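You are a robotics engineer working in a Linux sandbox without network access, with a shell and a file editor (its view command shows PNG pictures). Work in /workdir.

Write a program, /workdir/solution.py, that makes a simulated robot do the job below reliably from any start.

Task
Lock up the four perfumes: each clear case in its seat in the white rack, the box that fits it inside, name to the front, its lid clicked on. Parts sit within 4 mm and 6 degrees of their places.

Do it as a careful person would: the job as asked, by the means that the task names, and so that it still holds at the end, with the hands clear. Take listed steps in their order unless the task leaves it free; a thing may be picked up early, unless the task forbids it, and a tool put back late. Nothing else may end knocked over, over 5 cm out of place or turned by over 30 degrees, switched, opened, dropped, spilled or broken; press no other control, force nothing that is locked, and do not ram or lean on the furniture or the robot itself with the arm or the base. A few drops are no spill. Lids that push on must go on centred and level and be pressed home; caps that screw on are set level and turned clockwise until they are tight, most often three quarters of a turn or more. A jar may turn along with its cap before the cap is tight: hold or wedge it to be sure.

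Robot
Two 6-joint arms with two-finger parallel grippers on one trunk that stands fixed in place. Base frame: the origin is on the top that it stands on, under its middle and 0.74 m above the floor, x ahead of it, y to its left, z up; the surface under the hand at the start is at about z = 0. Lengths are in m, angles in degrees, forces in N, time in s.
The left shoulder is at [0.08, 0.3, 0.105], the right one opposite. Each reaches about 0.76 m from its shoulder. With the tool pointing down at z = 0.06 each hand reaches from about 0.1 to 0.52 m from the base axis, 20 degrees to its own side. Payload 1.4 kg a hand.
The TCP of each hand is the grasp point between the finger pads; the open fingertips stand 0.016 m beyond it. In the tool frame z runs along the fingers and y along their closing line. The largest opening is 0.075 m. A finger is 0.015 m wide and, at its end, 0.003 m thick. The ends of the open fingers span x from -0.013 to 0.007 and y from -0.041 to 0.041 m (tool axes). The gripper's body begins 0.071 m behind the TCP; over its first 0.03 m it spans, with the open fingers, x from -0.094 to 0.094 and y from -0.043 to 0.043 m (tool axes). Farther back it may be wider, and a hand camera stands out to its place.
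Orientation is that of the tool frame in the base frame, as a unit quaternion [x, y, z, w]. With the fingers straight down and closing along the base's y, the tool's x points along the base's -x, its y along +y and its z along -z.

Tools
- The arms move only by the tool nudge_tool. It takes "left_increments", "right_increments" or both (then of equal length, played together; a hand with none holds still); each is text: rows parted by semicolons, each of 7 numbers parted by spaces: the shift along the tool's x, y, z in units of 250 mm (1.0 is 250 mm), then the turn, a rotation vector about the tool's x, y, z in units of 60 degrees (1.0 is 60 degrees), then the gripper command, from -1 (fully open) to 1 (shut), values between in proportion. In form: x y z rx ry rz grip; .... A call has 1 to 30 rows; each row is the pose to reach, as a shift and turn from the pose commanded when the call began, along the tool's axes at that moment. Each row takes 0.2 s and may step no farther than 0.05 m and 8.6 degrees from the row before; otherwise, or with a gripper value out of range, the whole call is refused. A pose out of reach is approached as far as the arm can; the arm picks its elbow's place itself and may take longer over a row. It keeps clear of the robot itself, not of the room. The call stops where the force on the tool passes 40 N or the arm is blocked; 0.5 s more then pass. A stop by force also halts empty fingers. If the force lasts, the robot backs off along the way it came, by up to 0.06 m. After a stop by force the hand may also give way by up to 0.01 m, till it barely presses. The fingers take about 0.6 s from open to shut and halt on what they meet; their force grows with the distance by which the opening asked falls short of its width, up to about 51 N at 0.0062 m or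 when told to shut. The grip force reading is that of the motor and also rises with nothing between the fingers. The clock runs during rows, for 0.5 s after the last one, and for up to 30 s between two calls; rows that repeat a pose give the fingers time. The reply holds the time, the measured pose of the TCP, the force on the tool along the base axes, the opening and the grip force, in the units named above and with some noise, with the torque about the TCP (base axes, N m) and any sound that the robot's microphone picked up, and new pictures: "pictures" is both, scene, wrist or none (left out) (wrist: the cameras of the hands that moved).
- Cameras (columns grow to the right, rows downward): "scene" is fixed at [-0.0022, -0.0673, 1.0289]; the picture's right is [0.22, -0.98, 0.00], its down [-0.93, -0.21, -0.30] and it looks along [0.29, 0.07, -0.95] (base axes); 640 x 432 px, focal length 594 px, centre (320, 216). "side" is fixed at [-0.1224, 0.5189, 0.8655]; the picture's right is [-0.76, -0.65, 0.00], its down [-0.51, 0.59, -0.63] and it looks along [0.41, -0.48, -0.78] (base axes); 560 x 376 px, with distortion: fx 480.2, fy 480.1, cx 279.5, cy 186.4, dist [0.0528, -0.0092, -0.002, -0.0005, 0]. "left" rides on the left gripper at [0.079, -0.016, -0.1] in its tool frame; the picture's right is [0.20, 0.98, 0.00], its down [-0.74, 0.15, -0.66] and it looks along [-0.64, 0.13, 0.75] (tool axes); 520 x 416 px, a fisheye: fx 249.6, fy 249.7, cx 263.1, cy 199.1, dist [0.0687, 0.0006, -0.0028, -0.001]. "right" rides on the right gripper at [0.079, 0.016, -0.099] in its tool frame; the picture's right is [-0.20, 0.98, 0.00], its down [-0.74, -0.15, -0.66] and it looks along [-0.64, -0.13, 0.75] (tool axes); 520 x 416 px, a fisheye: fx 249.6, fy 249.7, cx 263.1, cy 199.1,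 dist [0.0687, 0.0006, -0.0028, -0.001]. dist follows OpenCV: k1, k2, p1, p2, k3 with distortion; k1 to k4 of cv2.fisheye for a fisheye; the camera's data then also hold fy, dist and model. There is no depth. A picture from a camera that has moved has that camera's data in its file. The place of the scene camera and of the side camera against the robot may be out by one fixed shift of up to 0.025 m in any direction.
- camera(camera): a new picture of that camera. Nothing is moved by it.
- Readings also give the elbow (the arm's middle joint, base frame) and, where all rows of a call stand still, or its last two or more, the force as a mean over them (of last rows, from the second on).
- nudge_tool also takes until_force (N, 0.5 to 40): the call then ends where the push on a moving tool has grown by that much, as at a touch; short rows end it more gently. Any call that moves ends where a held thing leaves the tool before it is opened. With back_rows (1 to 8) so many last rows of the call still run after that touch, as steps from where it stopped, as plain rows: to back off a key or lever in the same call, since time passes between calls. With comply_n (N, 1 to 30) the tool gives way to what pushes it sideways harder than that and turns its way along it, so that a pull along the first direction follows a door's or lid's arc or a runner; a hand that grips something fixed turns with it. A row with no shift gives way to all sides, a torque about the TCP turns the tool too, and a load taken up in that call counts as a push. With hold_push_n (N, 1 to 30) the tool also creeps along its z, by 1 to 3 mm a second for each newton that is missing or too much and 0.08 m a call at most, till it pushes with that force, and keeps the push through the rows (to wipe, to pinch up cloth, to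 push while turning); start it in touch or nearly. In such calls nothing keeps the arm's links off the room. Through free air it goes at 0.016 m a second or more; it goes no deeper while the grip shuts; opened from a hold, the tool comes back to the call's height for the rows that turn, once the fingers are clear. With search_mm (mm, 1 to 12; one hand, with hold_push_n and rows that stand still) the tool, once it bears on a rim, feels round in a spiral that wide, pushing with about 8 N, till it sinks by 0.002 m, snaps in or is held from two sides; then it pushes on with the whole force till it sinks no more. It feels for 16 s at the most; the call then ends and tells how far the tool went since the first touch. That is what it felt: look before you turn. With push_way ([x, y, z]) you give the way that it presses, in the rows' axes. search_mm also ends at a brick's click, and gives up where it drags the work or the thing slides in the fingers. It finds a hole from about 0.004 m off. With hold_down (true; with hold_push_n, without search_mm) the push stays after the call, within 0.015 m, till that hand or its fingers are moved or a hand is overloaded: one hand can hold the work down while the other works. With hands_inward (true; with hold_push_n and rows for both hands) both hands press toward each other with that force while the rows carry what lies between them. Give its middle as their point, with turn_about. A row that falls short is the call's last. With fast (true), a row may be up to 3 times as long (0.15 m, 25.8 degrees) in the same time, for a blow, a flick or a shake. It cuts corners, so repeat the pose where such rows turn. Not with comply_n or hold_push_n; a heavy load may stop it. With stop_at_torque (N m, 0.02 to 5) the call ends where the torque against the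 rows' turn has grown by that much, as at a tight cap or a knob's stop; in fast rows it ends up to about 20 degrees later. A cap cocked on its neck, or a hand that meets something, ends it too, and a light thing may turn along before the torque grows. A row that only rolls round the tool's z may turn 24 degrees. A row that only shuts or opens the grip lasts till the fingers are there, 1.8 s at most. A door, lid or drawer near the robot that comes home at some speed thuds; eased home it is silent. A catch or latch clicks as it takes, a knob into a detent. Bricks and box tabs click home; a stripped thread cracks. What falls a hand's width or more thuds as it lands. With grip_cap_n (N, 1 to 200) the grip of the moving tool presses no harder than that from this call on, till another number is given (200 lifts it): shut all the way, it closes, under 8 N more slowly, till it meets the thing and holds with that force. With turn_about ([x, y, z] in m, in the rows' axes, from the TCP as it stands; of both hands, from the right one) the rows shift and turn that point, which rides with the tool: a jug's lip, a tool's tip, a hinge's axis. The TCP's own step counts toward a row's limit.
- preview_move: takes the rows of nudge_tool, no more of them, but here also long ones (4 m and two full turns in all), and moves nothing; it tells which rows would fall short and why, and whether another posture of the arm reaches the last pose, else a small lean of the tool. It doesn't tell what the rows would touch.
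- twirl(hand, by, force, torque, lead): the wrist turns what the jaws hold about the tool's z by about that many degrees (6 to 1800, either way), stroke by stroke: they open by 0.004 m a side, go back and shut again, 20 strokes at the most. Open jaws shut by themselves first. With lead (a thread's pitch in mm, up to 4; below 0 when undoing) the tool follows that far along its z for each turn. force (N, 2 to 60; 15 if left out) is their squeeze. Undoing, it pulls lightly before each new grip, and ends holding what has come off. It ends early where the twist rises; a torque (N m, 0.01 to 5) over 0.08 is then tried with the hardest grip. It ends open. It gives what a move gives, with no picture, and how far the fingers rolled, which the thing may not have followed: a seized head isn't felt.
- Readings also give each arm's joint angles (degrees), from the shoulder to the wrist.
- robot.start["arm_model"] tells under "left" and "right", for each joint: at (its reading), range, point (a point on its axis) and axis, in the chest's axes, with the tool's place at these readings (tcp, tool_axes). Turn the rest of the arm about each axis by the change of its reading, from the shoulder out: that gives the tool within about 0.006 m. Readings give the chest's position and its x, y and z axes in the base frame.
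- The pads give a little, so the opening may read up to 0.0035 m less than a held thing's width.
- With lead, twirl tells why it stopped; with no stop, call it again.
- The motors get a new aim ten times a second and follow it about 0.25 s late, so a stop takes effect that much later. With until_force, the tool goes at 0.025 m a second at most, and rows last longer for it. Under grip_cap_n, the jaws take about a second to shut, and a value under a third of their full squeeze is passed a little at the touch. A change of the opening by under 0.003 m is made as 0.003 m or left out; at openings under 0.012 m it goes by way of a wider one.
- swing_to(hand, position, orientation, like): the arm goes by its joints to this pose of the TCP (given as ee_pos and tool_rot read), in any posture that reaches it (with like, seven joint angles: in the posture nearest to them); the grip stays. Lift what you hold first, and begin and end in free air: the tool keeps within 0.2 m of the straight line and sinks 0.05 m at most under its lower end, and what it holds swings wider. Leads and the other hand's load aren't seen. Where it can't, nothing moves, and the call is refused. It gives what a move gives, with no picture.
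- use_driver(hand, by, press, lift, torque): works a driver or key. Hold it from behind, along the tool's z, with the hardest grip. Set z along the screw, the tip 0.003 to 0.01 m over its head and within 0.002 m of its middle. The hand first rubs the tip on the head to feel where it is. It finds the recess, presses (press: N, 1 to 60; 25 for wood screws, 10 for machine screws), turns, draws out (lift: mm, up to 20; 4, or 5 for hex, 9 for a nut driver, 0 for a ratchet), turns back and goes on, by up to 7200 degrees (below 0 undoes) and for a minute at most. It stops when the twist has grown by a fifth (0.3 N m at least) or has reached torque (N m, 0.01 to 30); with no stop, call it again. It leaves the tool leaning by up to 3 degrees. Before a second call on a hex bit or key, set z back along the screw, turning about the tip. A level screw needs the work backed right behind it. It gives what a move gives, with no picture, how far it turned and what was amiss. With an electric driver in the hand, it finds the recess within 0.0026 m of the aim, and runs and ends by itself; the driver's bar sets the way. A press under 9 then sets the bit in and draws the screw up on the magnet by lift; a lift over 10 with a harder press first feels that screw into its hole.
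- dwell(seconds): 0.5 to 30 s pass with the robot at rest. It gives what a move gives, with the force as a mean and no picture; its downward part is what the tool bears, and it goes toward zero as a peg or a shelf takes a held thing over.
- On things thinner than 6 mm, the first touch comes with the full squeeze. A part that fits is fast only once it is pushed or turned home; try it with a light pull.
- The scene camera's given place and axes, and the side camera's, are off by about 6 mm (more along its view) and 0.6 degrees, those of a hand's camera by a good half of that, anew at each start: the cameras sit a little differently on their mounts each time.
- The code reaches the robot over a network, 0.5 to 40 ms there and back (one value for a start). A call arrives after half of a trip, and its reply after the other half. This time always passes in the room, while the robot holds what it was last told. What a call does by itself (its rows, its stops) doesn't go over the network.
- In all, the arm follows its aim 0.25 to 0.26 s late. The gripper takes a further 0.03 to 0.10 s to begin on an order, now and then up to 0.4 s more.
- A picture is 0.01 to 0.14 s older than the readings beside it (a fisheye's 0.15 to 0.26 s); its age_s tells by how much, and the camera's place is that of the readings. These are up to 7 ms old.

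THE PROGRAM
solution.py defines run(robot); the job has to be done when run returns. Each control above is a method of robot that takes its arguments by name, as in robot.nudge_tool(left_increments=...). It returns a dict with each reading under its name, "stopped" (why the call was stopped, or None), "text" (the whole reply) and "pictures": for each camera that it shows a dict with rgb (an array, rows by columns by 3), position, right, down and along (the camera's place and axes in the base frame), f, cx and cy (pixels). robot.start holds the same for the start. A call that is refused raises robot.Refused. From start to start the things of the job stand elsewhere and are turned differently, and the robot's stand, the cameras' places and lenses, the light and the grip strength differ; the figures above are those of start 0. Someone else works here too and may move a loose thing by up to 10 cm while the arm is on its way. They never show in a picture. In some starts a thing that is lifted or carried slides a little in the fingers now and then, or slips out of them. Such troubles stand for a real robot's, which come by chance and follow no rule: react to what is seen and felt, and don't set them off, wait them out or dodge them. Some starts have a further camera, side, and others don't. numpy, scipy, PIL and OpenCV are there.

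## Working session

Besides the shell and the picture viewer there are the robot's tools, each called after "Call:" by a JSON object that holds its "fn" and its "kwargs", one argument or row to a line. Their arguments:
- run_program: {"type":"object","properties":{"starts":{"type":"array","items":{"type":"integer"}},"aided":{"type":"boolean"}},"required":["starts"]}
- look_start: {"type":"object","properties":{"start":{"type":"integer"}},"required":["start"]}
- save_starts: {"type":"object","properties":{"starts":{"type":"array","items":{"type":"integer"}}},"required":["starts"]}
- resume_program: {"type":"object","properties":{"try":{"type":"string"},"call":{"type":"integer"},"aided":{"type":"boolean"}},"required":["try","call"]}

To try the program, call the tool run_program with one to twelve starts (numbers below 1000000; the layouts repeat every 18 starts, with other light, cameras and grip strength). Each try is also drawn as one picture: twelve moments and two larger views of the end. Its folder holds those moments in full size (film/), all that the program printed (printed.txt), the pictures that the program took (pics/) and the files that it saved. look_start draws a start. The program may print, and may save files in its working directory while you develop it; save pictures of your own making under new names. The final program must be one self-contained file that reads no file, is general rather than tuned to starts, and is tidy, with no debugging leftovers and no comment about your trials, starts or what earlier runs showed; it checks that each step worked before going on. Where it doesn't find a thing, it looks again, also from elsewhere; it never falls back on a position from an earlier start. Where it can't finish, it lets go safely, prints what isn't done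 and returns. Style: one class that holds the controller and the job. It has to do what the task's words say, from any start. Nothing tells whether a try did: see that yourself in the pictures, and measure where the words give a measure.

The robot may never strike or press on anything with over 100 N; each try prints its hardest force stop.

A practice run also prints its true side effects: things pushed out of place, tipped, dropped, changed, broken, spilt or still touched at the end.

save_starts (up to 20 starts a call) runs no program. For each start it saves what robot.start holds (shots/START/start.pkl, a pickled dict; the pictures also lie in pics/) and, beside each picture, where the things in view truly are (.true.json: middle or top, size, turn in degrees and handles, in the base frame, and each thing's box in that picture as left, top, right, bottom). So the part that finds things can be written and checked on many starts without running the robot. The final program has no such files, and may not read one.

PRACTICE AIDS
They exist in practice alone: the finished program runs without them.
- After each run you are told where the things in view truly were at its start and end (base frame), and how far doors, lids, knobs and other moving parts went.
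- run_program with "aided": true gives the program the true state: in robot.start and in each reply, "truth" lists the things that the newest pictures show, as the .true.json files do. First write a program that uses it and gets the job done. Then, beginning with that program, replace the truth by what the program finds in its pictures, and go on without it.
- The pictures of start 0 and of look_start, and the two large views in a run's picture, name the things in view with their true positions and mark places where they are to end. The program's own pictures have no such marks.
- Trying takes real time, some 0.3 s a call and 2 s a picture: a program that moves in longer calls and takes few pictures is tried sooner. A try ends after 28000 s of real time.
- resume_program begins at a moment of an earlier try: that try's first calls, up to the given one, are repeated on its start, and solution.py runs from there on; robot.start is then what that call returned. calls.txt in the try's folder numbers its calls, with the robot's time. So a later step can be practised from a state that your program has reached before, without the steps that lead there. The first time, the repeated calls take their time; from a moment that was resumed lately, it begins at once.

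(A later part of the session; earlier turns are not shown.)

```bash
cd /workdir && cat src/p0.py src/p1.py
```

```text
"""Lock up four perfumes: cases into the rack, boxes into the cases, lids clicked on.

The hand cameras do all the seeing. The edges of each thing are fitted in every picture, and one
Kalman filter holds the poses of the things together with the errors of both arms.
A thing's frame lies in the middle of its foot: x along its width, -y to its front, z up.
"""
from types import SimpleNamespace

import cv2
import numpy as np
from scipy.spatial.transform import Rotation

DEG = np.pi / 180
SIDE = {'left': 1, 'right': -1}
OTHER = {'left': 'right', 'right': 'left'}

# The parts, from the tall set to the squat one.
SETS = ('tall', 'slim', 'broad', 'squat')
SIZES = {'case': [(0.045 + 0.012 * i, 0.043, 0.108 - 0.016 * i) for i in range(4)],
         'box': [(0.036 + 0.012 * i, 0.034, 0.118 - 0.016 * i) for i in range(4)],
         'lid': [(0.051 + 0.012 * i, 0.049, 0.029) for i in range(4)]}
RACK_SIZE = (0.36, 0.08, 0.022)
LEAFLET_SIZE = (0.42, 0.193, 0.265)
SEATS = (-0.1425, -0.0655, 0.0235, 0.1245)
SEAT_FLOOR = 0.008
CASE_FLOOR = 0.004
LID_OVERLAP = 0.0065

# What the parts look like.
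CORNER, STEP, LINE = range(3)
STRIP = (0.349, 0.016)
SEAT_ROOM, CHAMFER = 0.00125, 0.0015
RINGS, RING_INSET = (0.0011, 0.0109), 0.0005
ROUNDING = {'case': (0.5, 0), 'box': (0.1, 0.00023), 'lid': (0.34, 0.00011)}  # how far corners seem cut: pixels, m
DOT = 0.0085
DISC, LABEL = 0.62, (0.08, 0.38)
BOX_COLOURS = ((24, 0.25, 0.7), (-80, 0.35, 1.5), (126, 0.4, 1.5), (13, 0.7, 2.5))

# The arms.
LINKS = ((0.02, 0, 0), (0, 0, 0.264), (0.245, 0, 0.06), (0.074, 0, 0), (0, 0, 0), (0.1663, 0, -0.044))
LOW = np.array([-75, -80, 20, -88, 2, -118]) * DEG
HIGH = np.array([110, 110, 172, 88, 178, 118]) * DEG
BAND = np.array([0.4, 1.2, 1.05, 1.45, 1.35, 0.85]) * DEG
SCATTER = np.array([0.1, 0.15, 0.22, 0.15, 0.15, 0.15]) * DEG
STIFFNESS = np.array([80, 80, 80, 10, 10, 10])
PARK = np.array([0, -39, 102, 78, 90, 0]) * DEG
SURVEY = np.array([[0, -39, 102, 78, 90, 0], [28, -18, 97, 62, 120, -100], [62, -17, 98, 71, 114, 33],
                   [26, -25, 101, 76, 109, 85], [8, -25, 114, 68, 51, 85], [-22, -41, 109, 76, 70, 84]]) * DEG
OPEN = 0.075
GRIP = {'case': 30, 'box': 22, 'lid': 35}
SQUASH = 0.0003
TOLERANCE = {'case': 0.0006, 'box': 0.0008, 'lid': 0.0005}
HOPS = ((0, 0), (0, 0), (0.0016, 0), (-0.0016, 0), (0, 0.0014), (0, -0.0014))  # toward the camera and across its view
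REGRIP = 2.5
PATIENCE = 12

# The robot's stand and the arms' feet: (x, y, size).
STAND = ((0, 0, (0.12, 0.12, 0.08)), (0, 0, (0.06, 0.06, 1)), (0.06, 0.3, (0.08, 0.2, 0.02)), (0.06, -0.3, (0.08, 0.2, 0.02)),
         (0.06, 0.3, (0.11, 0.1, 0.15)), (0.06, -0.3, (0.11, 0.1, 0.15)))


def shift(x, y, z):
    """Pure translations; the arguments may be arrays."""
    p = np.stack(np.broadcast_arrays(x, y, z), -1)
    T = np.tile(np.eye(4), p.shape[:-1] + (1, 1))
    T[..., :3, 3] = p
    return T


def turn(axis, angle):
    """Pure rotations about a coordinate axis; the angle may be an array."""
    T = np.tile(np.eye(4), np.shape(angle) + (1, 1))
    i, j = (axis + 1) % 3, (axis + 2) % 3
    T[..., i, i] = T[..., j, j] = np.cos(angle)
    T[..., j, i] = np.sin(angle)
    T[..., i, j] = -T[..., j, i]
    return T


def frame(rotation, position):
    T = np.eye(4)
    T[:3, :3], T[:3, 3] = rotation, position
    return T


def inv(T):
    out = np.array(T)
    out[..., :3, :3] = np.swapaxes(T[..., :3, :3], -1, -2)
    out[..., :3, 3:] = -out[..., :3, :3] @ T[..., :3, 3:]
    return out


def apply(T, points):
    return points @ np.swapaxes(T[..., :3, :3], -1, -2) + T[..., None, :3, 3]


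def from_twist(d):
    """The pose that has the translation d[:3] and the rotation vector d[3:]."""
    return frame(Rotation.from_rotvec(d[3:]).as_matrix(), d[:3])


def to_twist(T):
    return np.r_[T[:3, 3], Rotation.from_matrix(T[:3, :3]).as_rotvec()]


def adjoint(T):
    """Carries a small twist from the frame T into the frame in which T is given."""
    A = np.zeros((6, 6))
    A[:3, :3] = A[3:, 3:] = T[:3, :3]
    A[:3, 3:] = np.cross(T[:3, 3], T[:3, :3].T).T
    return A


def unit(v):
    return v / (np.linalg.norm(v, axis=-1, keepdims=True) + 1e-12)


def spread(position, degrees):
    """Six standard deviations from those of the position (m) and of the rotation (degrees)."""
    return np.r_[np.broadcast_to(position, 3), np.broadcast_to(degrees, 3) * DEG]


def chain(hand, q):
    """The frames of the six joints and of the tool, by the readings q."""
    s = SIDE[hand]
    angles = (q - np.array([0, 0, 90, 0, 90, 0]) * DEG) * [-s, 1, 1, 1, s, -s]
    T, frames = shift(0.06, 0.3 * s, 0.105), []
    for k, axis in enumerate((2, 1, 1, 1, 2, 0)):
        frames.append(T @ turn(axis, angles[..., k]))
        T = frames[-1] @ shift(*LINKS[k])
    return frames + [T @ turn(1, np.pi / 2)]


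def jacobian(hand, q):
    """The tool's twist, in its own axes, for a turn of each joint."""
    s = SIDE[hand]
    *joints, tool = chain(hand, q)
    return np.stack([sign * adjoint(inv(tool) @ T)[:, 3 + axis]
                     for T, axis, sign in zip(joints, (2, 1, 1, 1, 2, 0), (-s, 1, 1, 1, s, -s))], 1)


def joints_for(hand, T):
    """Inverse kinematics. Out of reach, the elbow comes out straight, which is past its limit."""
    s, x, y, z = SIDE[hand], T[..., :3, 0], T[..., :3, 1], T[..., :3, 2]
    wrist = T[..., :3, 3] - 0.1663 * z - 0.044 * x - [0.06, 0.3 * s, 0.105]
    azimuth = np.arctan2(wrist[..., 1], wrist[..., 0])
    c, n = np.cos(azimuth), np.sin(azimuth)
    pitch = np.arctan2(-z[..., 2], c * z[..., 0] + n * z[..., 1])
    yaw = np.arcsin(np.clip(c * z[..., 1] - n * z[..., 0], -1, 1))
    out = np.hypot(wrist[..., 0], wrist[..., 1]) - 0.02 - 0.074 * np.cos(pitch)
    up = wrist[..., 2] + 0.074 * np.sin(pitch)
    d, upper, fore = np.hypot(out, up), 0.264, np.hypot(0.245, 0.06)
    shoulder = np.arctan2(out, up) - np.arccos(np.clip((d * d + upper ** 2 - fore ** 2) / (2 * d * upper), -1, 1))
    elbow = np.arccos(np.clip((d * d - upper ** 2 - fore ** 2) / (2 * fore * upper), -1, 1)) + np.arctan2(0.06, 0.245)
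    top = np.stack([c * np.sin(pitch), n * np.sin(pitch), np.cos(pitch)], -1)
    roll = np.arctan2((y * top).sum(-1), -(x * top).sum(-1))
    return np.stack([-s * azimuth, shoulder, elbow, pitch - shoulder - elbow + np.pi / 2,
                     np.pi / 2 + s * yaw, -s * roll], -1)


def raised(q, share):
    """Readings drawn up and back by this share of the way to the parking posture."""
    return q + share * (PARK - q) * [0, 1, 1, 1, 0.5, 0]


def box_distance(points, T, size):
    """Signed distance of points from a block that stands on the origin of T."""
    half = np.asarray(size) / 2
    d = np.abs((points - T[:3, 3]) @ T[:3, :3] - [0, 0, half[2]]) - half
    return np.linalg.norm(np.maximum(d, 0), axis=-1) + np.minimum(d.max(-1), 0)


def box_points(size, counts):
    """A grid of points through a block, corners included."""
    axes = [np.linspace(-0.5, 0.5, n) * s for n, s in zip(counts, size)]
    return np.stack(np.meshgrid(*axes), -1).reshape(-1, 3) + [0, 0, size[2] / 2]


def near_square(thing):
    return thing.size[0] - thing.size[1] < 0.005


def rests(thing):
    """The six ways in which a thing can rest on the table, upright first, with its middle over the origin."""
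    turns = [np.eye(4), turn(0, np.pi / 2), turn(1, np.pi / 2), turn(0, np.pi), turn(0, -np.pi / 2), turn(1, -np.pi / 2)]
    return [shift(0, 0, np.abs(T[2, :3]) @ thing.size / 2) @ T @ shift(0, 0, -thing.size[2] / 2) for T in turns]


class Trouble(Exception):
    """A step did not work and has to be begun anew."""


class PerfumeLocker:
    STRAY = spread(0.0008, 0.2)

    def __init__(self, robot):
        self.robot = robot
        self.reply = robot.start
        self.random = np.random.default_rng(0)
        self.arms, self.things, self.snapped, self.clutter = {}, {}, False, 0.55
        self.mean, self.slot, self.cov = {}, {}, np.zeros((0, 0))
        for hand in SIDE:
            q = self.readings(hand)
            self.arms[hand] = SimpleNamespace(
                q=q, aim=q.copy(), side=np.zeros(6), opening=OPEN, grip=-1.0, held=None, camera=None, white=None,
                centre=0.0, lead=np.array([BAND, BAND]) - np.array([0, 0, 0.3, 0.35, 0, 0]) * DEG)
            self.add_state((hand, 'zero'), np.zeros(6), np.full(6, 2 * DEG))
            self.add_state((hand, 'play'), np.array([0.15, 0, 0, 0.25, 0.25, 0.25]) * DEG, np.full(6, 0.1 * DEG))
            self.add_state((hand, 'base'), np.eye(4), spread(0.01, 0.8))
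            self.add_state((hand, 'mount'), np.eye(4), spread(0.004, 1.5))
            self.add_state((hand, 'stray'), np.eye(4), self.STRAY)
        self.add_thing('rack', 'rack', None, RACK_SIZE)
        self.add_thing('leaflet', 'leaflet', None, LEAFLET_SIZE)
        for kind, sizes in SIZES.items():
            for index, size in enumerate(sizes):
                self.add_thing(f'{SETS[index]} {kind}', kind, index, size)

    def add_thing(self, name, kind, index, size):
        """A thing's sides are the other frames that fit its outline; its marks tell how likely each of them is."""
        thing = self.things[name] = SimpleNamespace(
            name=name, kind=kind, index=index, size=np.array(size), outline=self.outline(kind, size), parent=None,
            found=False, fallen=False, done=False, setbacks=0, stand=None, bad_grip=False)
        middle = shift(0, 0, size[2] / 2)
        thing.sides = np.array([middle @ turn(2, k * np.pi / 2) @ turn(0, over) @ inv(middle)
                                for over in ((0,) if kind == 'case' else (0, np.pi))
                                for k in range(0, 4 if kind == 'box' else 2, 1 if near_square(thing) else 2)])
        thing.marks = np.zeros(len(thing.sides))
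        self.add_state(name, np.eye(4), np.zeros(6))

    def readings(self, hand):
        return np.delete(self.reply[hand + '_joint angles'], 2) * DEG

    # ------------------------------------------------------------------ the filter

    def add_state(self, key, value, sigma):
        n = len(self.cov)
        self.mean[key], self.slot[key] = value, slice(n, n + 6)
        self.cov = np.pad(self.cov, (0, 6))
        self.loosen(key, sigma)

    def loosen(self, key, sigma):
        """Adds doubt: six standard deviations, or a matrix whose columns are independent errors."""
        root = np.diag(sigma) if sigma.ndim == 1 else sigma
        self.cov[self.slot[key], self.slot[key]] += root @ root.T

    def slack(self, thing):
        """How a thing may shift unseen: between the fingers, in its place or on the table."""
        if thing.parent in SIDE:
            return adjoint(inv(self.mean[thing.name])) * spread([0.003, 0.0007, 0.003], [0.7, 2, 0.7])
        size = 1 if thing.parent else 3
        return adjoint(frame(self.pose(thing.name)[:3, :3].T, 0)) * spread([0.001, 0.001, 0], [0, 0, 1]) * size

    def scale_error(self, key, factor):
        self.cov[self.slot[key]] *= factor
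        self.cov[:, self.slot[key]] *= factor

    def hand_pose(self, hand, q):
        """Where the tool truly is at the readings q."""
        m = self.mean
        true = q + m[hand, 'zero'] - m[hand, 'play'] * self.arms[hand].side
        return m[hand, 'base'] @ chain(hand, true)[-1] @ m[hand, 'mount'] @ m[hand, 'stray']

    def hand_joints(self, hand, pose, side=0):
        """The readings at which the tool truly has this pose, with the gears' play on this side."""
        m = self.mean
        true = joints_for(hand, inv(m[hand, 'base']) @ pose @ inv(m[hand, 'mount'] @ m[hand, 'stray']))
        return true - m[hand, 'zero'] + m[hand, 'play'] * side

    def pose(self, name):
        if name is None:
            return np.eye(4)
        if name in SIDE:
            return self.hand_pose(name, self.arms[name].q)
        return self.pose(self.things[name].parent) @ self.mean[name]

    def sensitivity(self, name):
        """How the pose of a hand or thing, in its own axes, depends on the filter's errors."""
        J = np.zeros((6, len(self.cov)))
        if name in SIDE:
            arm, stray = self.arms[name], self.mean[name, 'stray']
            joints = adjoint(inv(self.mean[name, 'mount'] @ stray)) @ jacobian(name, arm.q + self.mean[name, 'zero'])
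            J[:, self.slot[name, 'base']] = adjoint(inv(self.pose(name)) @ self.mean[name, 'base'])
            J[:, self.slot[name, 'zero']] = joints
            J[:, self.slot[name, 'play']] = -joints * arm.side
            J[:, self.slot[name, 'mount']] = adjoint(inv(stray))
            J[:, self.slot[name, 'stray']] = np.eye(6)
        elif name is not None:
            J = adjoint(inv(self.mean[name])) @ self.sensitivity(self.things[name].parent)
            J[:, self.slot[name]] += np.eye(6)
        return J

    def relative(self, base, name):
        """The pose of one thing in the frame of another, and its sensitivity."""
        T = inv(self.pose(base)) @ self.pose(name)
        return T, self.sensitivity(name) - adjoint(inv(T)) @ self.sensitivity(base)

    def correct(self, J, residual):
        """Takes in measurements that have been scaled to unit noise."""
        gain = np.linalg.solve(J @ self.cov @ J.T + np.eye(len(J)), J @ self.cov).T
        keep = np.eye(len(self.cov)) - gain @ J
        self.cov = keep @ self.cov @ keep.T + gain @ gain.T
        step = gain @ residual
        for key, value in self.mean.items():
            d = step[self.slot[key]]
            self.mean[key] = value + d if value.ndim == 1 else value @ from_twist(d)

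    def attach(self, name, parent):
        """From now on the thing rides on this hand or thing (None is the table)."""
        F = np.eye(len(self.cov))
        pose, F[self.slot[name]] = self.relative(parent, name)
        self.mean[name], self.things[name].parent = pose, parent
        self.cov = F @ self.cov @ F.T

    def reset(self, name, parent, pose, sigma):
        """Forgets what was known of a thing and begins with this guess."""
        self.mean[name], self.things[name].parent, self.things[name].found = pose, parent, True
        self.scale_error(name, 0)
        self.loosen(name, sigma)

    def relabel(self, thing, change):
        """Turns a thing's frame to another of its sides."""
        F = np.eye(len(self.cov))
        F[self.slot[thing.name], self.slot[thing.name]] = adjoint(inv(change))
        self.mean[thing.name], self.cov = self.mean[thing.name] @ change, F @ self.cov @ F.T
        thing.sides = inv(change) @ thing.sides

    def arm_moved(self, hand, path):
        """Follows the gears' play along a path of readings and lets the stray error drift."""
        arm, key, travel = self.arms[hand], (hand, 'stray'), 0
        start = arm.q
        for q in path:
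            arm.side = np.clip(arm.side + (q - arm.q) / (0.3 * DEG), -1, 1)
            travel += np.abs(q - arm.q).max()
            arm.q = q
        keep = np.exp(-np.abs(arm.q - start).max() / 0.4 - min(travel, 0.03))
        self.mean[key] = from_twist(keep * to_twist(self.mean[key]))
        self.scale_error(key, keep)
        self.loosen(key, self.STRAY * np.sqrt(1 - keep ** 2))
```

```bash
cd /workdir && cat src/p2.py
```

```text
    # ------------------------------------------------------------------ pictures and edges

    @staticmethod
    def outline(kind, size):
        """Points on a thing's edges.

        An edge is a CORNER between the faces with the normals a and b, or else a STEP or a LINE
        on the face with the normal a, with b across it, toward the side that is less like the thing.
        """
        (w, d, h), (x, y, z), edges = size, np.eye(3), []

        def rectangle(middle, u, v, style, normal, sign=1):
            for p, q in ((u, v), (-u, v), (v, u), (-v, u)):
                edges.append((middle + p - q, middle + p + q, style, normal, sign * unit(p)))

        if kind == 'rack':
            rectangle(h * z, w / 2 * x, d / 2 * y, STEP, z)
            rectangle(-d / 2 * y + (h / 2 + 0.0008) * z, STRIP[0] / 2 * x, STRIP[1] / 2 * z, STEP, -y, -1)
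            del edges[3]
            for seat, case in zip(SEATS, SIZES['case']):
                for style, out, up in ((CORNER, SEAT_ROOM + CHAMFER, h), (STEP, SEAT_ROOM, h - CHAMFER)):
                    rectangle(seat * x + up * z, (case[0] / 2 + out) * x, (case[1] / 2 + out) * y, style, z, -1)
                    edges[-4:] = [(*e[:3], z, unit(z + e[4])) if style == CORNER else (*e[:3], unit(z + e[4]), unit(e[4] - z))
                                  for e in edges[-4:]]
        elif kind == 'leaflet':
            up, normal, foot = np.array([0, 0.5, 0.866]), np.array([0, -0.866, 0.5]), np.array([0, -d / 2, 0.002])
            edges += [(foot + s * up - 0.2 * x, foot + s * up + 0.2 * x, LINE, normal, up) for s in (0.009, 0.138, 0.268)]
            edges += [(foot + s * x + 0.01 * up, foot + s * x + 0.268 * up, LINE, normal, x) for s in (-0.203, -0.068, 0.068, 0.203)]
        else:
            if kind == 'case':
                for height in (RINGS[0], h - RINGS[1]):
                    rectangle(height * z, (w / 2 - RING_INSET) * x, (d / 2 - RING_INSET) * y, LINE, 0 * z)
            else:
                rectangle(0 * z, w / 2 * x, d / 2 * y, CORNER, -z)
            rectangle(h * z, w / 2 * x, d / 2 * y, CORNER, z)
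            edges += [(a * w / 2 * x + b * d / 2 * y, a * w / 2 * x + b * d / 2 * y + h * z, CORNER, a * x, b * y)
                      for a in (-1, 1) for b in (-1, 1)]
        rows = []
        for k, (start, end, style, a, b) in enumerate(edges):
            length = np.linalg.norm(end - start)
            count = max(3, int(length / {'rack': 0.006, 'leaflet': 0.012}.get(kind, 0.004)))
            rows += [(start + (end - start) * s / length, unit(end - start), style, a, b, k)
                     for s in np.linspace(0.003, length - 0.003, count)]
        if kind == 'lid':
            for k, angle in enumerate(np.arange(12) * 30 * DEG):
                out = np.array([np.cos(angle), np.sin(angle), 0])
                rows.append((h * z + DOT * out, np.cross(z, out), STEP, z, -out, len(edges) + k // 3))
        return SimpleNamespace(**dict(zip(('points', 'along', 'style', 'a', 'b', 'edge'), map(np.array, zip(*rows)))))

    @staticmethod
    def project(picture, points):
        """Pixels of points in the camera's frame."""
        lens = picture.lens
        radius = np.hypot(points[..., 0], points[..., 1]) + 1e-9
        angle = np.minimum(np.arctan2(radius, points[..., 2]), 1.5)
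        k, square = [float(v) for v in lens['dist']], angle * angle
        scale = angle * (1 + square * (k[0] + square * (k[1] + square * (k[2] + square * k[3])))) / radius
        return np.stack([lens['f'] * points[..., 0] * scale + lens['cx'], lens['fy'] * points[..., 1] * scale + lens['cy']], -1)

    @staticmethod
    def lookup(image, pixels):
        """The nearest pixels' values; outside the picture, those of its border."""
        return image[np.clip(pixels[..., 1] + 0.5, 0, image.shape[0] - 1).astype(np.int32),
                     np.clip(pixels[..., 0] + 0.5, 0, image.shape[1] - 1).astype(np.int32)]

    def picture(self, hand):
        """A new picture of the hand's camera, with its colours balanced and the gripper masked out."""
        arm, data = self.arms[hand], self.robot.camera(camera=hand)['pictures'][hand]
        if arm.camera is None:
            axes = Rotation.from_matrix(np.array([data['right'], data['down'], data['along']]).T)
            arm.camera = inv(chain(hand, arm.q)[-1]) @ frame(axes.as_matrix(), data['position'])
        rgb = data['rgb'].astype(np.float32)
        picture = SimpleNamespace(hand=hand, lens=data, q=arm.q, side=arm.side, cues={}, used=set())
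        logs = np.log(rgb[::3, ::3] + 10)
        level = np.percentile(logs[..., 1], 90)
        chroma = (logs - logs[..., 1:2])[logs[..., 1] > level - 0.4]
        arm.white = np.median(chroma, 0) if arm.white is None else arm.white
        for _ in range(4):
            near = np.linalg.norm(chroma - arm.white, axis=1)
            arm.white = np.median(chroma[near <= max(0.07, np.percentile(near, 5))], 0)
        picture.rgb = ((rgb + 10) / np.exp(level + arm.white)).astype(np.float32)
        picture.free = self.free_pixels(picture)
        return picture

    def free_pixels(self, picture):
        """Where the picture shows neither the gripper nor the lens's rim."""
        arm, lens = self.arms[picture.hand], picture.lens
        rows, columns = np.indices(picture.rgb.shape[:2])
        gripper = np.zeros(rows.shape, np.uint8)
        points = self.hand_points(self.reply[picture.hand + '_grip_width'])
        fingers = points[points[:, 3] == 0, :3]
        for part in (fingers[fingers[:, 1] > 0], fingers[fingers[:, 1] < 0],
                     box_points((0.09, 0.1, 0.06), (3, 9, 5)) + [-0.045, 0, -0.13]):
            cv2.fillConvexPoly(gripper, cv2.convexHull(self.project(picture, apply(inv(arm.camera), part)).astype(np.int32)), 1)
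        dark = cv2.blur(picture.rgb.max(2), (3, 3)) < 0.55
        hidden = (cv2.dilate(gripper, np.ones((21, 21))) > 0) & dark | (cv2.erode(gripper, np.ones((15, 15))) > 0)
        hidden |= np.hypot(columns - lens['cx'], rows - lens['cy']) > 288
        hidden[[0, -1]] = hidden[:, [0, -1]] = True
        return cv2.dilate(hidden.astype(np.uint8), np.ones((7, 7))) == 0

    @staticmethod
    def cue(picture, thing):
        """How much each pixel looks like the thing: about 1 on it and 0 on the table."""
        key = (thing.kind, thing.index if thing.kind == 'box' else None)
        if key not in picture.cues:
            red, green, blue = cv2.split(np.log(cv2.GaussianBlur(picture.rgb, (0, 0), 0.6)))
            if thing.kind == 'case':
                cue = np.clip(((green + blue) / 2 - red) / 0.1, -2, 4) * np.clip((green + 1.5) / 0.5, 0, 1)
            elif thing.kind == 'rack':
                cue = 1 + green / 0.3
            elif thing.kind == 'lid':
                cue = np.clip((-np.maximum(np.maximum(red, green), blue) - 0.3) / 0.6, -0.3, 1.3)
            elif thing.kind == 'leaflet':
                grey = cv2.GaussianBlur(green, (0, 0), 0.5)
                cue = np.clip(cv2.morphologyEx(grey, cv2.MORPH_BLACKHAT, np.ones((7, 7))) / 0.06, 0, 1.5)
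            else:
                hue, least, most = BOX_COLOURS[thing.index]
                strength = np.hypot(red - green, blue - green)
                off = np.angle(np.exp(1j * (np.arctan2(blue - green, red - green) - hue * DEG)))
                cue = np.exp(-(off / (30 * DEG)) ** 4) * np.clip(strength / least, 0, 1) * np.clip(4 - 3 * strength / most, 0, 1)
            picture.cues[key] = cue.astype(np.float32)
        return picture.cues[key]

    def unhidden(self, eye, points, thing):
        """Which points of a thing no other opaque thing hides from the eye (all in the table's frame)."""
        free = np.ones(points.shape[:-1], bool)
        for other in self.things.values():
            if other.found and other is not thing and other.kind in ('rack', 'box', 'lid'):
                T = inv(self.pose(other.name) @ shift(0, 0, other.size[2] / 2))
                start = apply(T, eye[None])[0]
                way, half = apply(T, points) - start + 1e-12, other.size / 2 + 0.001
                a, b = (-half - start) / way, (half - start) / way
                enter, leave = np.minimum(a, b).max(-1), np.maximum(a, b).min(-1)
                free &= ~((enter < leave) & (enter < 1) & (leave > 0))
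        return free

    def edges_in_view(self, picture, thing, pose):
        """The thing's edge points that show if it has this pose in the camera's frame."""
        model, camera = thing.outline, self.pose(picture.hand) @ self.arms[picture.hand].camera
        points = apply(pose, model.points)
        pixels = self.project(picture, points)
        sight = unit(inv(pose)[:3, 3] - model.points)
        face_a, face_b = (sight * model.a).sum(1), (sight * model.b).sum(1)
        corner = model.style == CORNER
        solid = thing.kind in ('box', 'lid')
        inner = corner & (face_a > 0.15) & (face_b > 0.15) & solid
        rim = (face_a * face_b < 0) & (np.maximum(face_a, face_b) > 0.13 * solid)
        shown = np.where(corner, rim | inner, (face_a > 0.2 * (np.abs(model.a).max(1) > 0.8)) | ~model.a.any(1))
        shown &= self.lookup(picture.free, pixels) & self.unhidden(camera[:3, 3], apply(camera, points), thing)
        slope = np.stack([self.project(picture, points + 1e-5 * axis) - pixels for axis in pose[:3, :3].T], -1) / 1e-5
        along = np.einsum('nij,nj->ni', slope, model.along)
        shown &= np.linalg.norm(along, axis=1) > 0.25 * np.linalg.norm(slope, axis=(1, 2)) / np.sqrt(2)
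        normal = unit(along[:, ::-1] * [1, -1])
        gradient = np.einsum('ni,nij->nj', normal, slope)
        outward = np.where((gradient * (model.b + model.a * corner[:, None])).sum(1) < 0, -1, 1)[:, None]
        blur, radius = ROUNDING.get(thing.kind, (0, 0))
        cut = (corner & ~inner) * (blur + radius * (np.abs(gradient) * np.abs(model.a + model.b)).sum(1))
        pixels = pixels - cut[:, None] * normal * outward
        return SimpleNamespace(
            pixels=pixels[shown], normal=(normal * outward)[shown], inner=inner[shown], index=np.flatnonzero(shown),
            J=(np.c_[gradient, np.cross(model.points, gradient)] * outward)[shown],
            line=model.style[shown] == LINE, edge=model.edge[shown])

    def edge_strength(self, picture, thing, edges, reach):
        """How well an edge fits at each half pixel across each edge point; 1 is a clear edge."""
        offsets = np.arange(-2 * reach - 5, 2 * reach + 6) / 2
        grid = edges.pixels[:, None] + offsets[:, None] * edges.normal[:, None]
        along, image = edges.normal[:, None, ::-1] * [1, -1], np.dstack([self.cue(picture, thing), picture.rgb])
        profile = np.mean([cv2.remap(image, (grid + s * along).astype(np.float32), None, cv2.INTER_CUBIC,
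                                     borderMode=cv2.BORDER_REPLICATE) for s in (-2, -1, 0, 1, 2)], 0)
        cue, rgb, middle = profile[..., 0], profile[..., 1:], profile[:, 5:-5, 0]
        fall = cue[:, 3:-7] - cue[:, 7:-3]
        if thing.kind in ('case', 'leaflet'):
            ridge = middle - (cue[:, :-10] + cue[:, 10:]) / 2
            darker = np.log(np.maximum(rgb[:, 7:-3, 1], 0.02) / np.maximum(rgb[:, 3:-7, 1], 0.02))
            step = np.clip(fall / 0.2, -1, 2) * 0.6 + np.clip(darker / 0.08, -0.5, 2) * 0.5
            strength = np.where(edges.line[:, None], ridge / 0.3, step)
        else:
            change = np.linalg.norm(rgb[:, 3:-7] - rgb[:, 7:-3], axis=2) / (0.1 + rgb.mean((1, 2)))[:, None] / 0.15
            strength = change * np.where(edges.inner[:, None], 0.7, np.where(fall > -0.02, 1, 0.3 * (thing.kind == 'box')))
        return np.maximum(strength, 0) * self.lookup(picture.free, grid[:, 5:-5])

    def search_step(self, strength, J, mean, cov):
        """The twist, drawn from the given spread, that lays the most edge points on edges."""
        weight, table = np.linalg.inv(cov), np.minimum(strength, 1.3).astype(np.float32) ** 0.7
        table -= 0.7 * cv2.blur(table, (25, 1))
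        centre, scatter, rows = np.zeros(6), cov, np.arange(len(J))
        for _ in range(9):
            width = np.sqrt(np.einsum('ij,jk,ik', J, scatter, J) / len(J))
            smooth = cv2.GaussianBlur(cv2.dilate(table, np.ones((1, 2 * int(0.4 * width) + 1))), (0, 1), max(0.5, 0.3 * width))
            tries = centre + self.random.standard_normal((700, 6)) @ np.linalg.cholesky(scatter + 1e-14 * np.eye(6)).T
            columns = np.clip(2 * tries @ J.T + table.shape[1] / 2, 0, table.shape[1] - 1).astype(int)
            score = 100 * smooth[rows, columns].mean(1) - 0.7 * (((tries - mean) @ weight) * (tries - mean)).sum(1)
            best = tries[np.argsort(-score)[:35]]
            centre, scatter = best.mean(0), 0.9 * np.cov(best.T) + 0.2 * scatter
        return best[:5].mean(0)

    def fit(self, picture, thing, guess, cov):
        """Fits a thing's edges, from a guess of its pose in the camera's frame and that guess's covariance."""
        pose, limit = guess, 40
        for stage in range(6):
            edges = self.edges_in_view(picture, thing, pose)
            if (~edges.inner).sum() < 12:
                return None
            J, back = edges.J, to_twist(inv(pose) @ guess)
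            reach = int(np.clip(3 * np.sqrt(np.einsum('ij,jk,ik', J, cov, J) / len(J)), 3, limit))
            strength = self.edge_strength(picture, thing, edges, reach)
            if reach > 3:
                near = np.linalg.inv(np.linalg.inv(cov) + J.T @ J / len(J) / limit ** 2 * 4)
                pose = pose @ from_twist(self.search_step(strength, J, back, near if stage else cov))
                limit = max(3, reach // 3)
                continue
            offsets, rows = np.arange(-6, 7) / 2, np.arange(len(J))
            k = np.clip((strength * np.exp(-offsets ** 2 / 10)).argmax(1), 1, 11)
            k = np.clip(k + np.argmax([strength[rows, k + i] for i in (-1, 0, 1)], 0) - 1, 1, 11)
            before, peak, after = (strength[rows, k + i] for i in (-1, 0, 1))
            found = offsets[k] + 0.5 * np.clip(0.5 * (before - after) / np.minimum(before - 2 * peak + after, -1e-6), -1, 1)
            clear, step = np.clip(peak, 0, 1) ** 2 * (peak > 0.3), np.zeros(6)
            for _ in range(6):
                share = clear / (1 + ((found - J @ step) / 0.7) ** 2) ** 2
                weight = share / (0.35 ** 2 + np.bincount(edges.edge, share)[edges.edge] * 0.25 ** 2)
                information = J.T @ (J * weight[:, None])
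                step = np.linalg.solve(information + np.linalg.inv(cov), J.T @ (weight * found) + np.linalg.solve(cov, back))
            pose, limit = pose @ from_twist(step), 3
            if stage > 0 and np.abs(J @ step).mean() < 0.15 or stage == 5:
                break
        error = found - J @ step
        matched = ((np.abs(error) < 1) & (peak > 0.4))[~edges.inner]
        return SimpleNamespace(pose=pose, information=information, pull=J.T @ (weight * error), edges=edges, error=error,
                               weight=share, quality=matched.mean(), count=len(matched), peak=peak)

    def measure(self, picture, thing, slack):
        """Fits a thing near where it is expected; slack is how far it may have moved unseen."""
        hand, mount = picture.hand, self.arms[picture.hand].camera
        pose, J = self.relative(hand, thing.name)
        cov = J @ self.cov @ J.T + slack @ slack.T + np.diag(spread(0.0005, 0.3) ** 2)
        return self.fit(picture, thing, inv(mount) @ pose, cov)

    def evidence(self, picture, thing, fit):
        """A fit as measurements for the filter."""
        pose, J = self.relative(picture.hand, thing.name)
        scale = spread(0.001, 1)
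        values, vectors = np.linalg.eigh(fit.information * np.outer(scale, scale))
        values, vectors = values[values > 1e-3], vectors[:, values > 1e-3]
        offset = to_twist(inv(pose) @ self.arms[picture.hand].camera @ fit.pose) / scale
        residual = vectors.T @ offset + vectors.T @ (fit.pull * scale) / values
        weight = 1 / np.sqrt(1 / values + 0.1 ** 2)
        return weight[:, None] * (vectors.T / scale) @ J, weight * residual
```

```bash
cd /workdir && cat src/p2b.py
```

```text
    # ------------------------------------------------------------------ finding things

    def camera_pose(self, picture):
        return self.hand_pose(picture.hand, picture.q) @ self.arms[picture.hand].camera

    def recall(self, hand, state):
        """Sets the filter's arm to the readings and play of an earlier moment."""
        self.arm_moved(hand, [state.q])
        self.arms[hand].side = state.side

    def revisit(self, pictures, step):
        """Applies a step to earlier pictures, each with its arm as it was then, till one gives True."""
        now = {hand: SimpleNamespace(q=arm.q, side=arm.side) for hand, arm in self.arms.items()}
        try:
            for picture in pictures:
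                self.recall(picture.hand, picture)
                if step(picture) is True:
                    return True
            return False
        finally:
            for hand, state in now.items():
                self.recall(hand, state)

    @staticmethod
    def merit(thing, fit):
        """By how many edge points a fit is better than one that merely convinces."""
        if fit is None or fit.count < 15:
            return -1
        return (fit.quality - (0.6 if thing.kind in ('case', 'rack') else 0.7)) * fit.count - 4

    def track(self, picture, watched=()):
        """Updates the filter from all known things in a picture and returns their fits.

        The watched things are those that may have shifted.
        """
        fits, first, camera = {}, True, inv(self.camera_pose(picture))
        things = [t for t in self.things.values() if t.found and t.kind != 'leaflet' and t.name not in picture.used]
        rank = {t.name: len(self.edges_in_view(picture, t, camera @ self.pose(t.name)).J) * (0.4 if t.kind == 'case' else 1)
                for t in things}
        for thing in sorted(things, key=lambda t: (t.name in watched, t.parent in SIDE, -rank[t.name])):
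            for scale in (1, 4) if thing.name in watched else (0.4,):
                slack = scale * self.slack(thing)
                fit = fits[thing.name] = self.measure(picture, thing, slack)
                if self.merit(thing, fit) >= 0:
                    break
            else:
                continue
            if self.surprise(picture, thing, fit) > 4:
                if first and thing.parent not in SIDE:
                    self.loosen((picture.hand, 'stray'), 2 * self.STRAY)
                self.loosen(thing.name, slack)
            self.correct(*self.evidence(picture, thing, fit))
            picture.used.add(thing.name)
            thing.marks += [self.mark_score(thing, picture, fit.pose @ side) for side in thing.sides]
            first = False
        return fits

    def surprise(self, picture, thing, fit):
        """How far a fit lies from what the filter expects, in standard deviations."""
        J, residual = self.evidence(picture, thing, fit)
        return np.sqrt(residual @ np.linalg.solve(J @ self.cov @ J.T + np.eye(len(J)), residual))

    def contrast(self, thing, poses, pictures, width):
        """For each pose, how much more the pictures look like the thing just inside its outline than outside."""
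        model = thing.outline
        k = np.arange(len(model.points))[::max(1, len(model.points) // 70)]
        corner, line = model.style[k] == CORNER, model.style[k] == LINE
        out = width * (model.b[k] + model.a[k] * corner[:, None])
        probes = np.vstack([model.points[k] - out * ~line[:, None], model.points[k] + out * (1 + line[:, None] / 2),
                            model.points[k] - 1.5 * out]).astype(np.float32)
        total, count = np.zeros(len(poses)), np.zeros(len(poses))
        for picture in pictures:
            camera = self.camera_pose(picture)
            local = (inv(camera) @ poses).astype(np.float32)
            sight = inv(local)[:, None, :3, 3] - model.points[k]
            face_a, face_b = (sight * model.a[k]).sum(-1), (sight * model.b[k]).sum(-1)
            inside, outside, beyond = np.split(self.project(picture, apply(local, probes)), 3, 1)
            shown = np.where(corner, face_a * face_b < 0, face_a >= 0) & self.lookup(picture.free, inside) & self.lookup(picture.free, outside)
            cue = cv2.GaussianBlur(self.cue(picture, thing), (0, 0), 1)
            around = self.lookup(cue, outside)
            step = self.lookup(cue, inside) - np.where(line, (around + self.lookup(cue, beyond)) / 2, around)
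            weight = shown * np.clip(0.35 / np.linalg.norm(local[:, :3, 3], axis=1), 0, 1)[:, None] ** 2
            scale = np.where(line, 0.2, 0.35 if thing.kind == 'case' else 0.6)
            total += (np.clip(step / scale, -0.5, 1) * weight).sum(1)
            count += weight.sum(1)
        return total / (count + 0.15 * len(k))

    def candidates(self, thing, pictures, area, rest, count):
        """The best places (score, pose) for a thing that rests in the given way within an area (x, x, y, y)."""
        x, y = np.meshgrid(np.arange(*area[:2], 0.006), np.arange(*area[2:], 0.006))
        if thing.kind in SIZES:
            yaws, core, height = np.arange(0, 180, 10) * DEG, 0.6 * thing.size.min(), np.abs(rest[2, :3]) @ thing.size
            core = box_points((core, core, 0.6 * height), (2, 2, 2)) + [0, 0, 0.2 * height]
            votes, seen = np.zeros((2, *x.shape))
            for picture in pictures:
                pixels = self.project(picture, apply(inv(self.camera_pose(picture)) @ shift(x, y, 0), core))
                free = self.lookup(picture.free, pixels)
                votes += (free * np.clip(self.lookup(cv2.blur(self.cue(picture, thing), (3, 3)), pixels) / 0.4, 0, 1)).mean(-1)
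                seen += free.mean(-1)
            share = cv2.GaussianBlur(votes / (seen + 0.3), (0, 0), 1.5)
            for *place, size in STAND:
                share[box_distance(np.dstack([x, y, 0 * x]), shift(*place, 0), size) < 0.015] = 0
            peak = np.where(share > 0.3, share / np.maximum(cv2.dilate(share, np.ones((7, 7))), 0.3) + 0.3 * share, 0).ravel()
            keep = np.argsort(-peak)[:min(450, (peak > 0.9).sum())]
            x, y = x.ravel()[keep], y.ravel()[keep]
        else:
            x, y, yaws = x.ravel(), y.ravel(), np.arange(-115, -64, 2.5) * DEG
        poses = (shift(x, y, 0)[:, None] @ turn(2, yaws) @ rest).reshape(-1, 4, 4)
        if not len(poses):
            return []
        scores = np.concatenate([self.contrast(thing, poses[k:k + 2000], pictures, 0.004) for k in range(0, len(poses), 2000)])
        found = []
        for _ in range(count):
            pose = poses[scores.argmax()]
            scores[np.linalg.norm(poses[:, :2, 3] - pose[:2, 3], axis=1) < 0.02] = -1
            for size in (1, 0.4):
                dx, dy, angle = self.random.normal(0, size, (3, 120)) * [[0.002], [0.002], [(yaws[1] - yaws[0]) / 2]]
                near = pose @ inv(rest) @ shift(dx, dy, 0) @ turn(2, angle) @ rest
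                fine = self.contrast(thing, near, pictures, 0.0025)
                pose = near[fine.argmax()]
            found.append((fine.max(), pose))
        return sorted(found, key=lambda f: -f[0])

    def find_rack(self, picture):
        """Finds the rack in a picture, which also shows the main errors of that arm."""
        rack, fits = self.things['rack'], []
        _, J = self.relative(picture.hand, None)
        for _, pose in self.candidates(rack, [picture], (0.25, 0.5, -0.18, 0.19), np.eye(4), 4):
            camera = adjoint(inv(pose)) @ J
            cov = 0.2 * camera @ self.cov @ camera.T + np.diag(spread(0.004, 1.5) ** 2)
            fits.append(self.fit(picture, rack, inv(self.camera_pose(picture)) @ pose, cov))
        fit = max(filter(None, fits), key=lambda f: f.quality, default=None)
        if fit is None or fit.count < 180 or fit.quality < 0.8:
            return False
        if not rack.found:
            seen = self.camera_pose(picture) @ fit.pose
            self.reset('rack', None, shift(*seen[:2, 3], 0) @ turn(2, np.arctan2(seen[1, 0], seen[0, 0])),
                       spread([0.05, 0.05, 0], [0, 0, 10]))
        self.correct(*self.evidence(picture, rack, fit))
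        picture.used.add('rack')
        return True

    @staticmethod
    def overlap(thing, pose, other, other_pose):
        return box_distance(apply(pose, box_points(thing.size, (5, 4, 5))), other_pose, other.size).min() < -0.006

    def options(self, thing, pictures, area, rest):
        """The likely places (score, pose) for a thing that no known thing takes up."""
        known = [t for t in self.things.values() if t.found and t.kind != 'leaflet' and thing.kind != 'rack']
        return [(score, pose) for score, pose in self.candidates(thing, pictures, area, rest, 4)
                if score > 0.3 and not any(self.overlap(thing, pose, t, self.pose(t.name)) for t in known)]

    def adopt(self, thing, pose):
        """Begins anew with a thing that was seen at this pose. Only a fall turns it over."""
        self.reset(thing.name, None, pose, np.zeros(6))
        self.loosen(thing.name, self.slack(thing))
        thing.marks = (0.2 if thing.fallen else 50) * (pose @ thing.sides)[:, 2, 2]

    def find_standing(self, kind, pictures, area):
        """Finds the things of a kind, each in a place of its own."""
        choices = [(0, [])]
        for thing in (t for t in self.things.values() if t.kind == kind):
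            options = self.options(thing, pictures, area, np.eye(4))
            choices += [(total + score, chosen + [(thing, pose)]) for total, chosen in choices for score, pose in options
                        if not any(self.overlap(thing, pose, *other) for other in chosen)]
            choices = sorted(choices, key=lambda c: -c[0])[:30]
        for thing, pose in choices[0][1]:
            self.adopt(thing, pose)

    def find_lost(self, thing, pictures, area):
        """Finds a thing that may stand or lie anywhere in an area, or be at its goal. Tells whether it did."""
        ways = rests(thing)[:{'rack': 1, 'case': 6}.get(thing.kind, 3)]
        options = sorted((o for rest in ways for o in self.options(thing, pictures, area, rest)), key=lambda o: -o[0])
        options = [(pose, spread(0.003, 2)) for _, pose in options[:6]]
        if thing.kind in SIZES:
            parent, pose, _ = self.goal(thing)
            options.append((self.pose(parent) @ pose, spread(0.005, 4)))
        scores = []
        for pose, sigma in options:
            fits = [self.fit(p, thing, inv(self.camera_pose(p)) @ pose, np.diag(sigma ** 2)) for p in pictures]
            merits = np.sort([self.merit(thing, fit) for fit in fits])
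            scores.append(np.maximum(merits, -5).sum() if merits[-2] > 0 else -np.inf)
        if not np.isfinite(max(scores, default=-np.inf)):
            return False
        pose, sigma = options[np.argmax(scores)]
        thing.fallen |= pose[2, 2] < 0.9
        self.adopt(thing, pose)
        if np.argmax(scores) == len(options) - 1 and thing.kind in SIZES:
            self.loosen(thing.name, sigma)
        self.revisit(pictures, lambda picture: self.track(picture, [thing.name]))
        return True

    def mark_score(self, thing, picture, pose):
        """How well a thing's marks show if it has this pose in the camera's frame; 1 is a clear view.

        A lid has a yellow dot on its top, a box has a disc on its front and a label on its back.
        """
        (w, d, h), score, camera = thing.size, 0, self.camera_pose(picture)

        def patch(face, across, up):
            """The colours on a face's grid of points, where they show, and how good the view is."""
            across, up = np.meshgrid(across, up)
            points = apply(pose @ face, np.dstack([across, 0 * up, up]))
            pixels, middle = self.project(picture, points), points.mean((0, 1))
            shown = self.lookup(picture.free, pixels) & self.unhidden(camera[:3, 3], apply(camera, points), thing)
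            view = np.clip((unit(middle) @ (pose @ face)[:3, 1] - 0.15) / 0.4, 0, 1) * min(0.3 / np.linalg.norm(middle), 1)
            return self.lookup(picture.rgb, pixels), shown.all(1), view

        if thing.kind == 'lid':
            colours, shown, view = patch(shift(0, 0, h) @ turn(0, -np.pi / 2), [-0.003, 0.003], [-0.003, 0.003])
            red, _, blue = colours.mean((0, 1))
            score = (1 if red > 1.6 * blue else -1) * shown.all() * view
        elif thing.kind == 'box':
            across = np.array([-0.4, -0.36, -0.12, -0.04, 0.04, 0.12, 0.36, 0.4]) * w
            for half, (low, high) in enumerate(((DISC * h - 0.22 * w, DISC * h + 0.22 * w), np.multiply(LABEL, h))):
                colours, shown, view = patch(turn(2, half * np.pi) @ shift(0, -d / 2, 0), across, np.arange(low, high, 0.002))
                middle, left, right = (np.log(part.mean(1)) for part in (colours[:, 2:6], colours[:, :2], colours[:, 6:]))
                change = np.minimum(np.linalg.norm(middle - left, axis=1), np.linalg.norm(middle - right, axis=1))
                marked = change ** 2 / (change ** 2 + (0.65 * BOX_COLOURS[thing.index][1]) ** 2) - 0.4
                score += (marked * shown).sum() / 5 * view
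        return score

    def orient(self, thing):
        """Turns a thing's frame to match its marks. Returns how sure its top, and a box's front, then are."""
        scores = thing.marks + 0.002 * np.trace(thing.sides, axis1=1, axis2=2)
        self.relabel(thing, thing.sides[scores.argmax()])
        rivals = (thing.sides[:, 2, 2] < 0.5) | (thing.sides[:, 1, 1] < 0.5) & (thing.kind == 'box')
        return scores.max() - scores[rivals].max(initial=-np.inf)

    def read_survey(self, pictures):
        """Finds everything in pictures from all over the table."""
        own = {hand: [p for p in pictures if p.hand == hand] for hand in SIDE}
        if not all(self.revisit(own[hand], self.find_rack) for hand in SIDE):
            self.things['rack'].found = False
            raise Trouble('the rack is not in sight')
        self.revisit(pictures, self.track)
        for kind, views, area in (('lid', pictures, (0.06, 0.42, -0.42, 0.42)), ('box', own['right'], (0.1, 0.66, -0.52, 0)),
                                  ('case', own['left'], (0.1, 0.66, 0, 0.56))):
            self.find_standing(kind, views, area)
            self.revisit(pictures, self.track)
            for thing in self.things.values():
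                if thing.kind == kind and not any(thing.name in p.used for p in pictures):
                    self.reset(thing.name, None, shift(np.mean(area[:2]), np.mean(area[2:]), 0), np.zeros(6))
                    thing.found = False
        x, y = self.pose('rack')[:2, 3]
        area = (x + 0.16, x + 0.28, y - 0.1, y + 0.13)
        _, pose = self.candidates(self.things['leaflet'], own['left'][:2] + own['right'][:2], area, np.eye(4), 2)[0]
        self.reset('leaflet', None, pose, np.zeros(6))
        cases = [self.pose(t.name)[1, 3] for t in self.things.values() if t.kind == 'case' and t.found]
        self.clutter = max(cases, default=0.35) + 0.08
```

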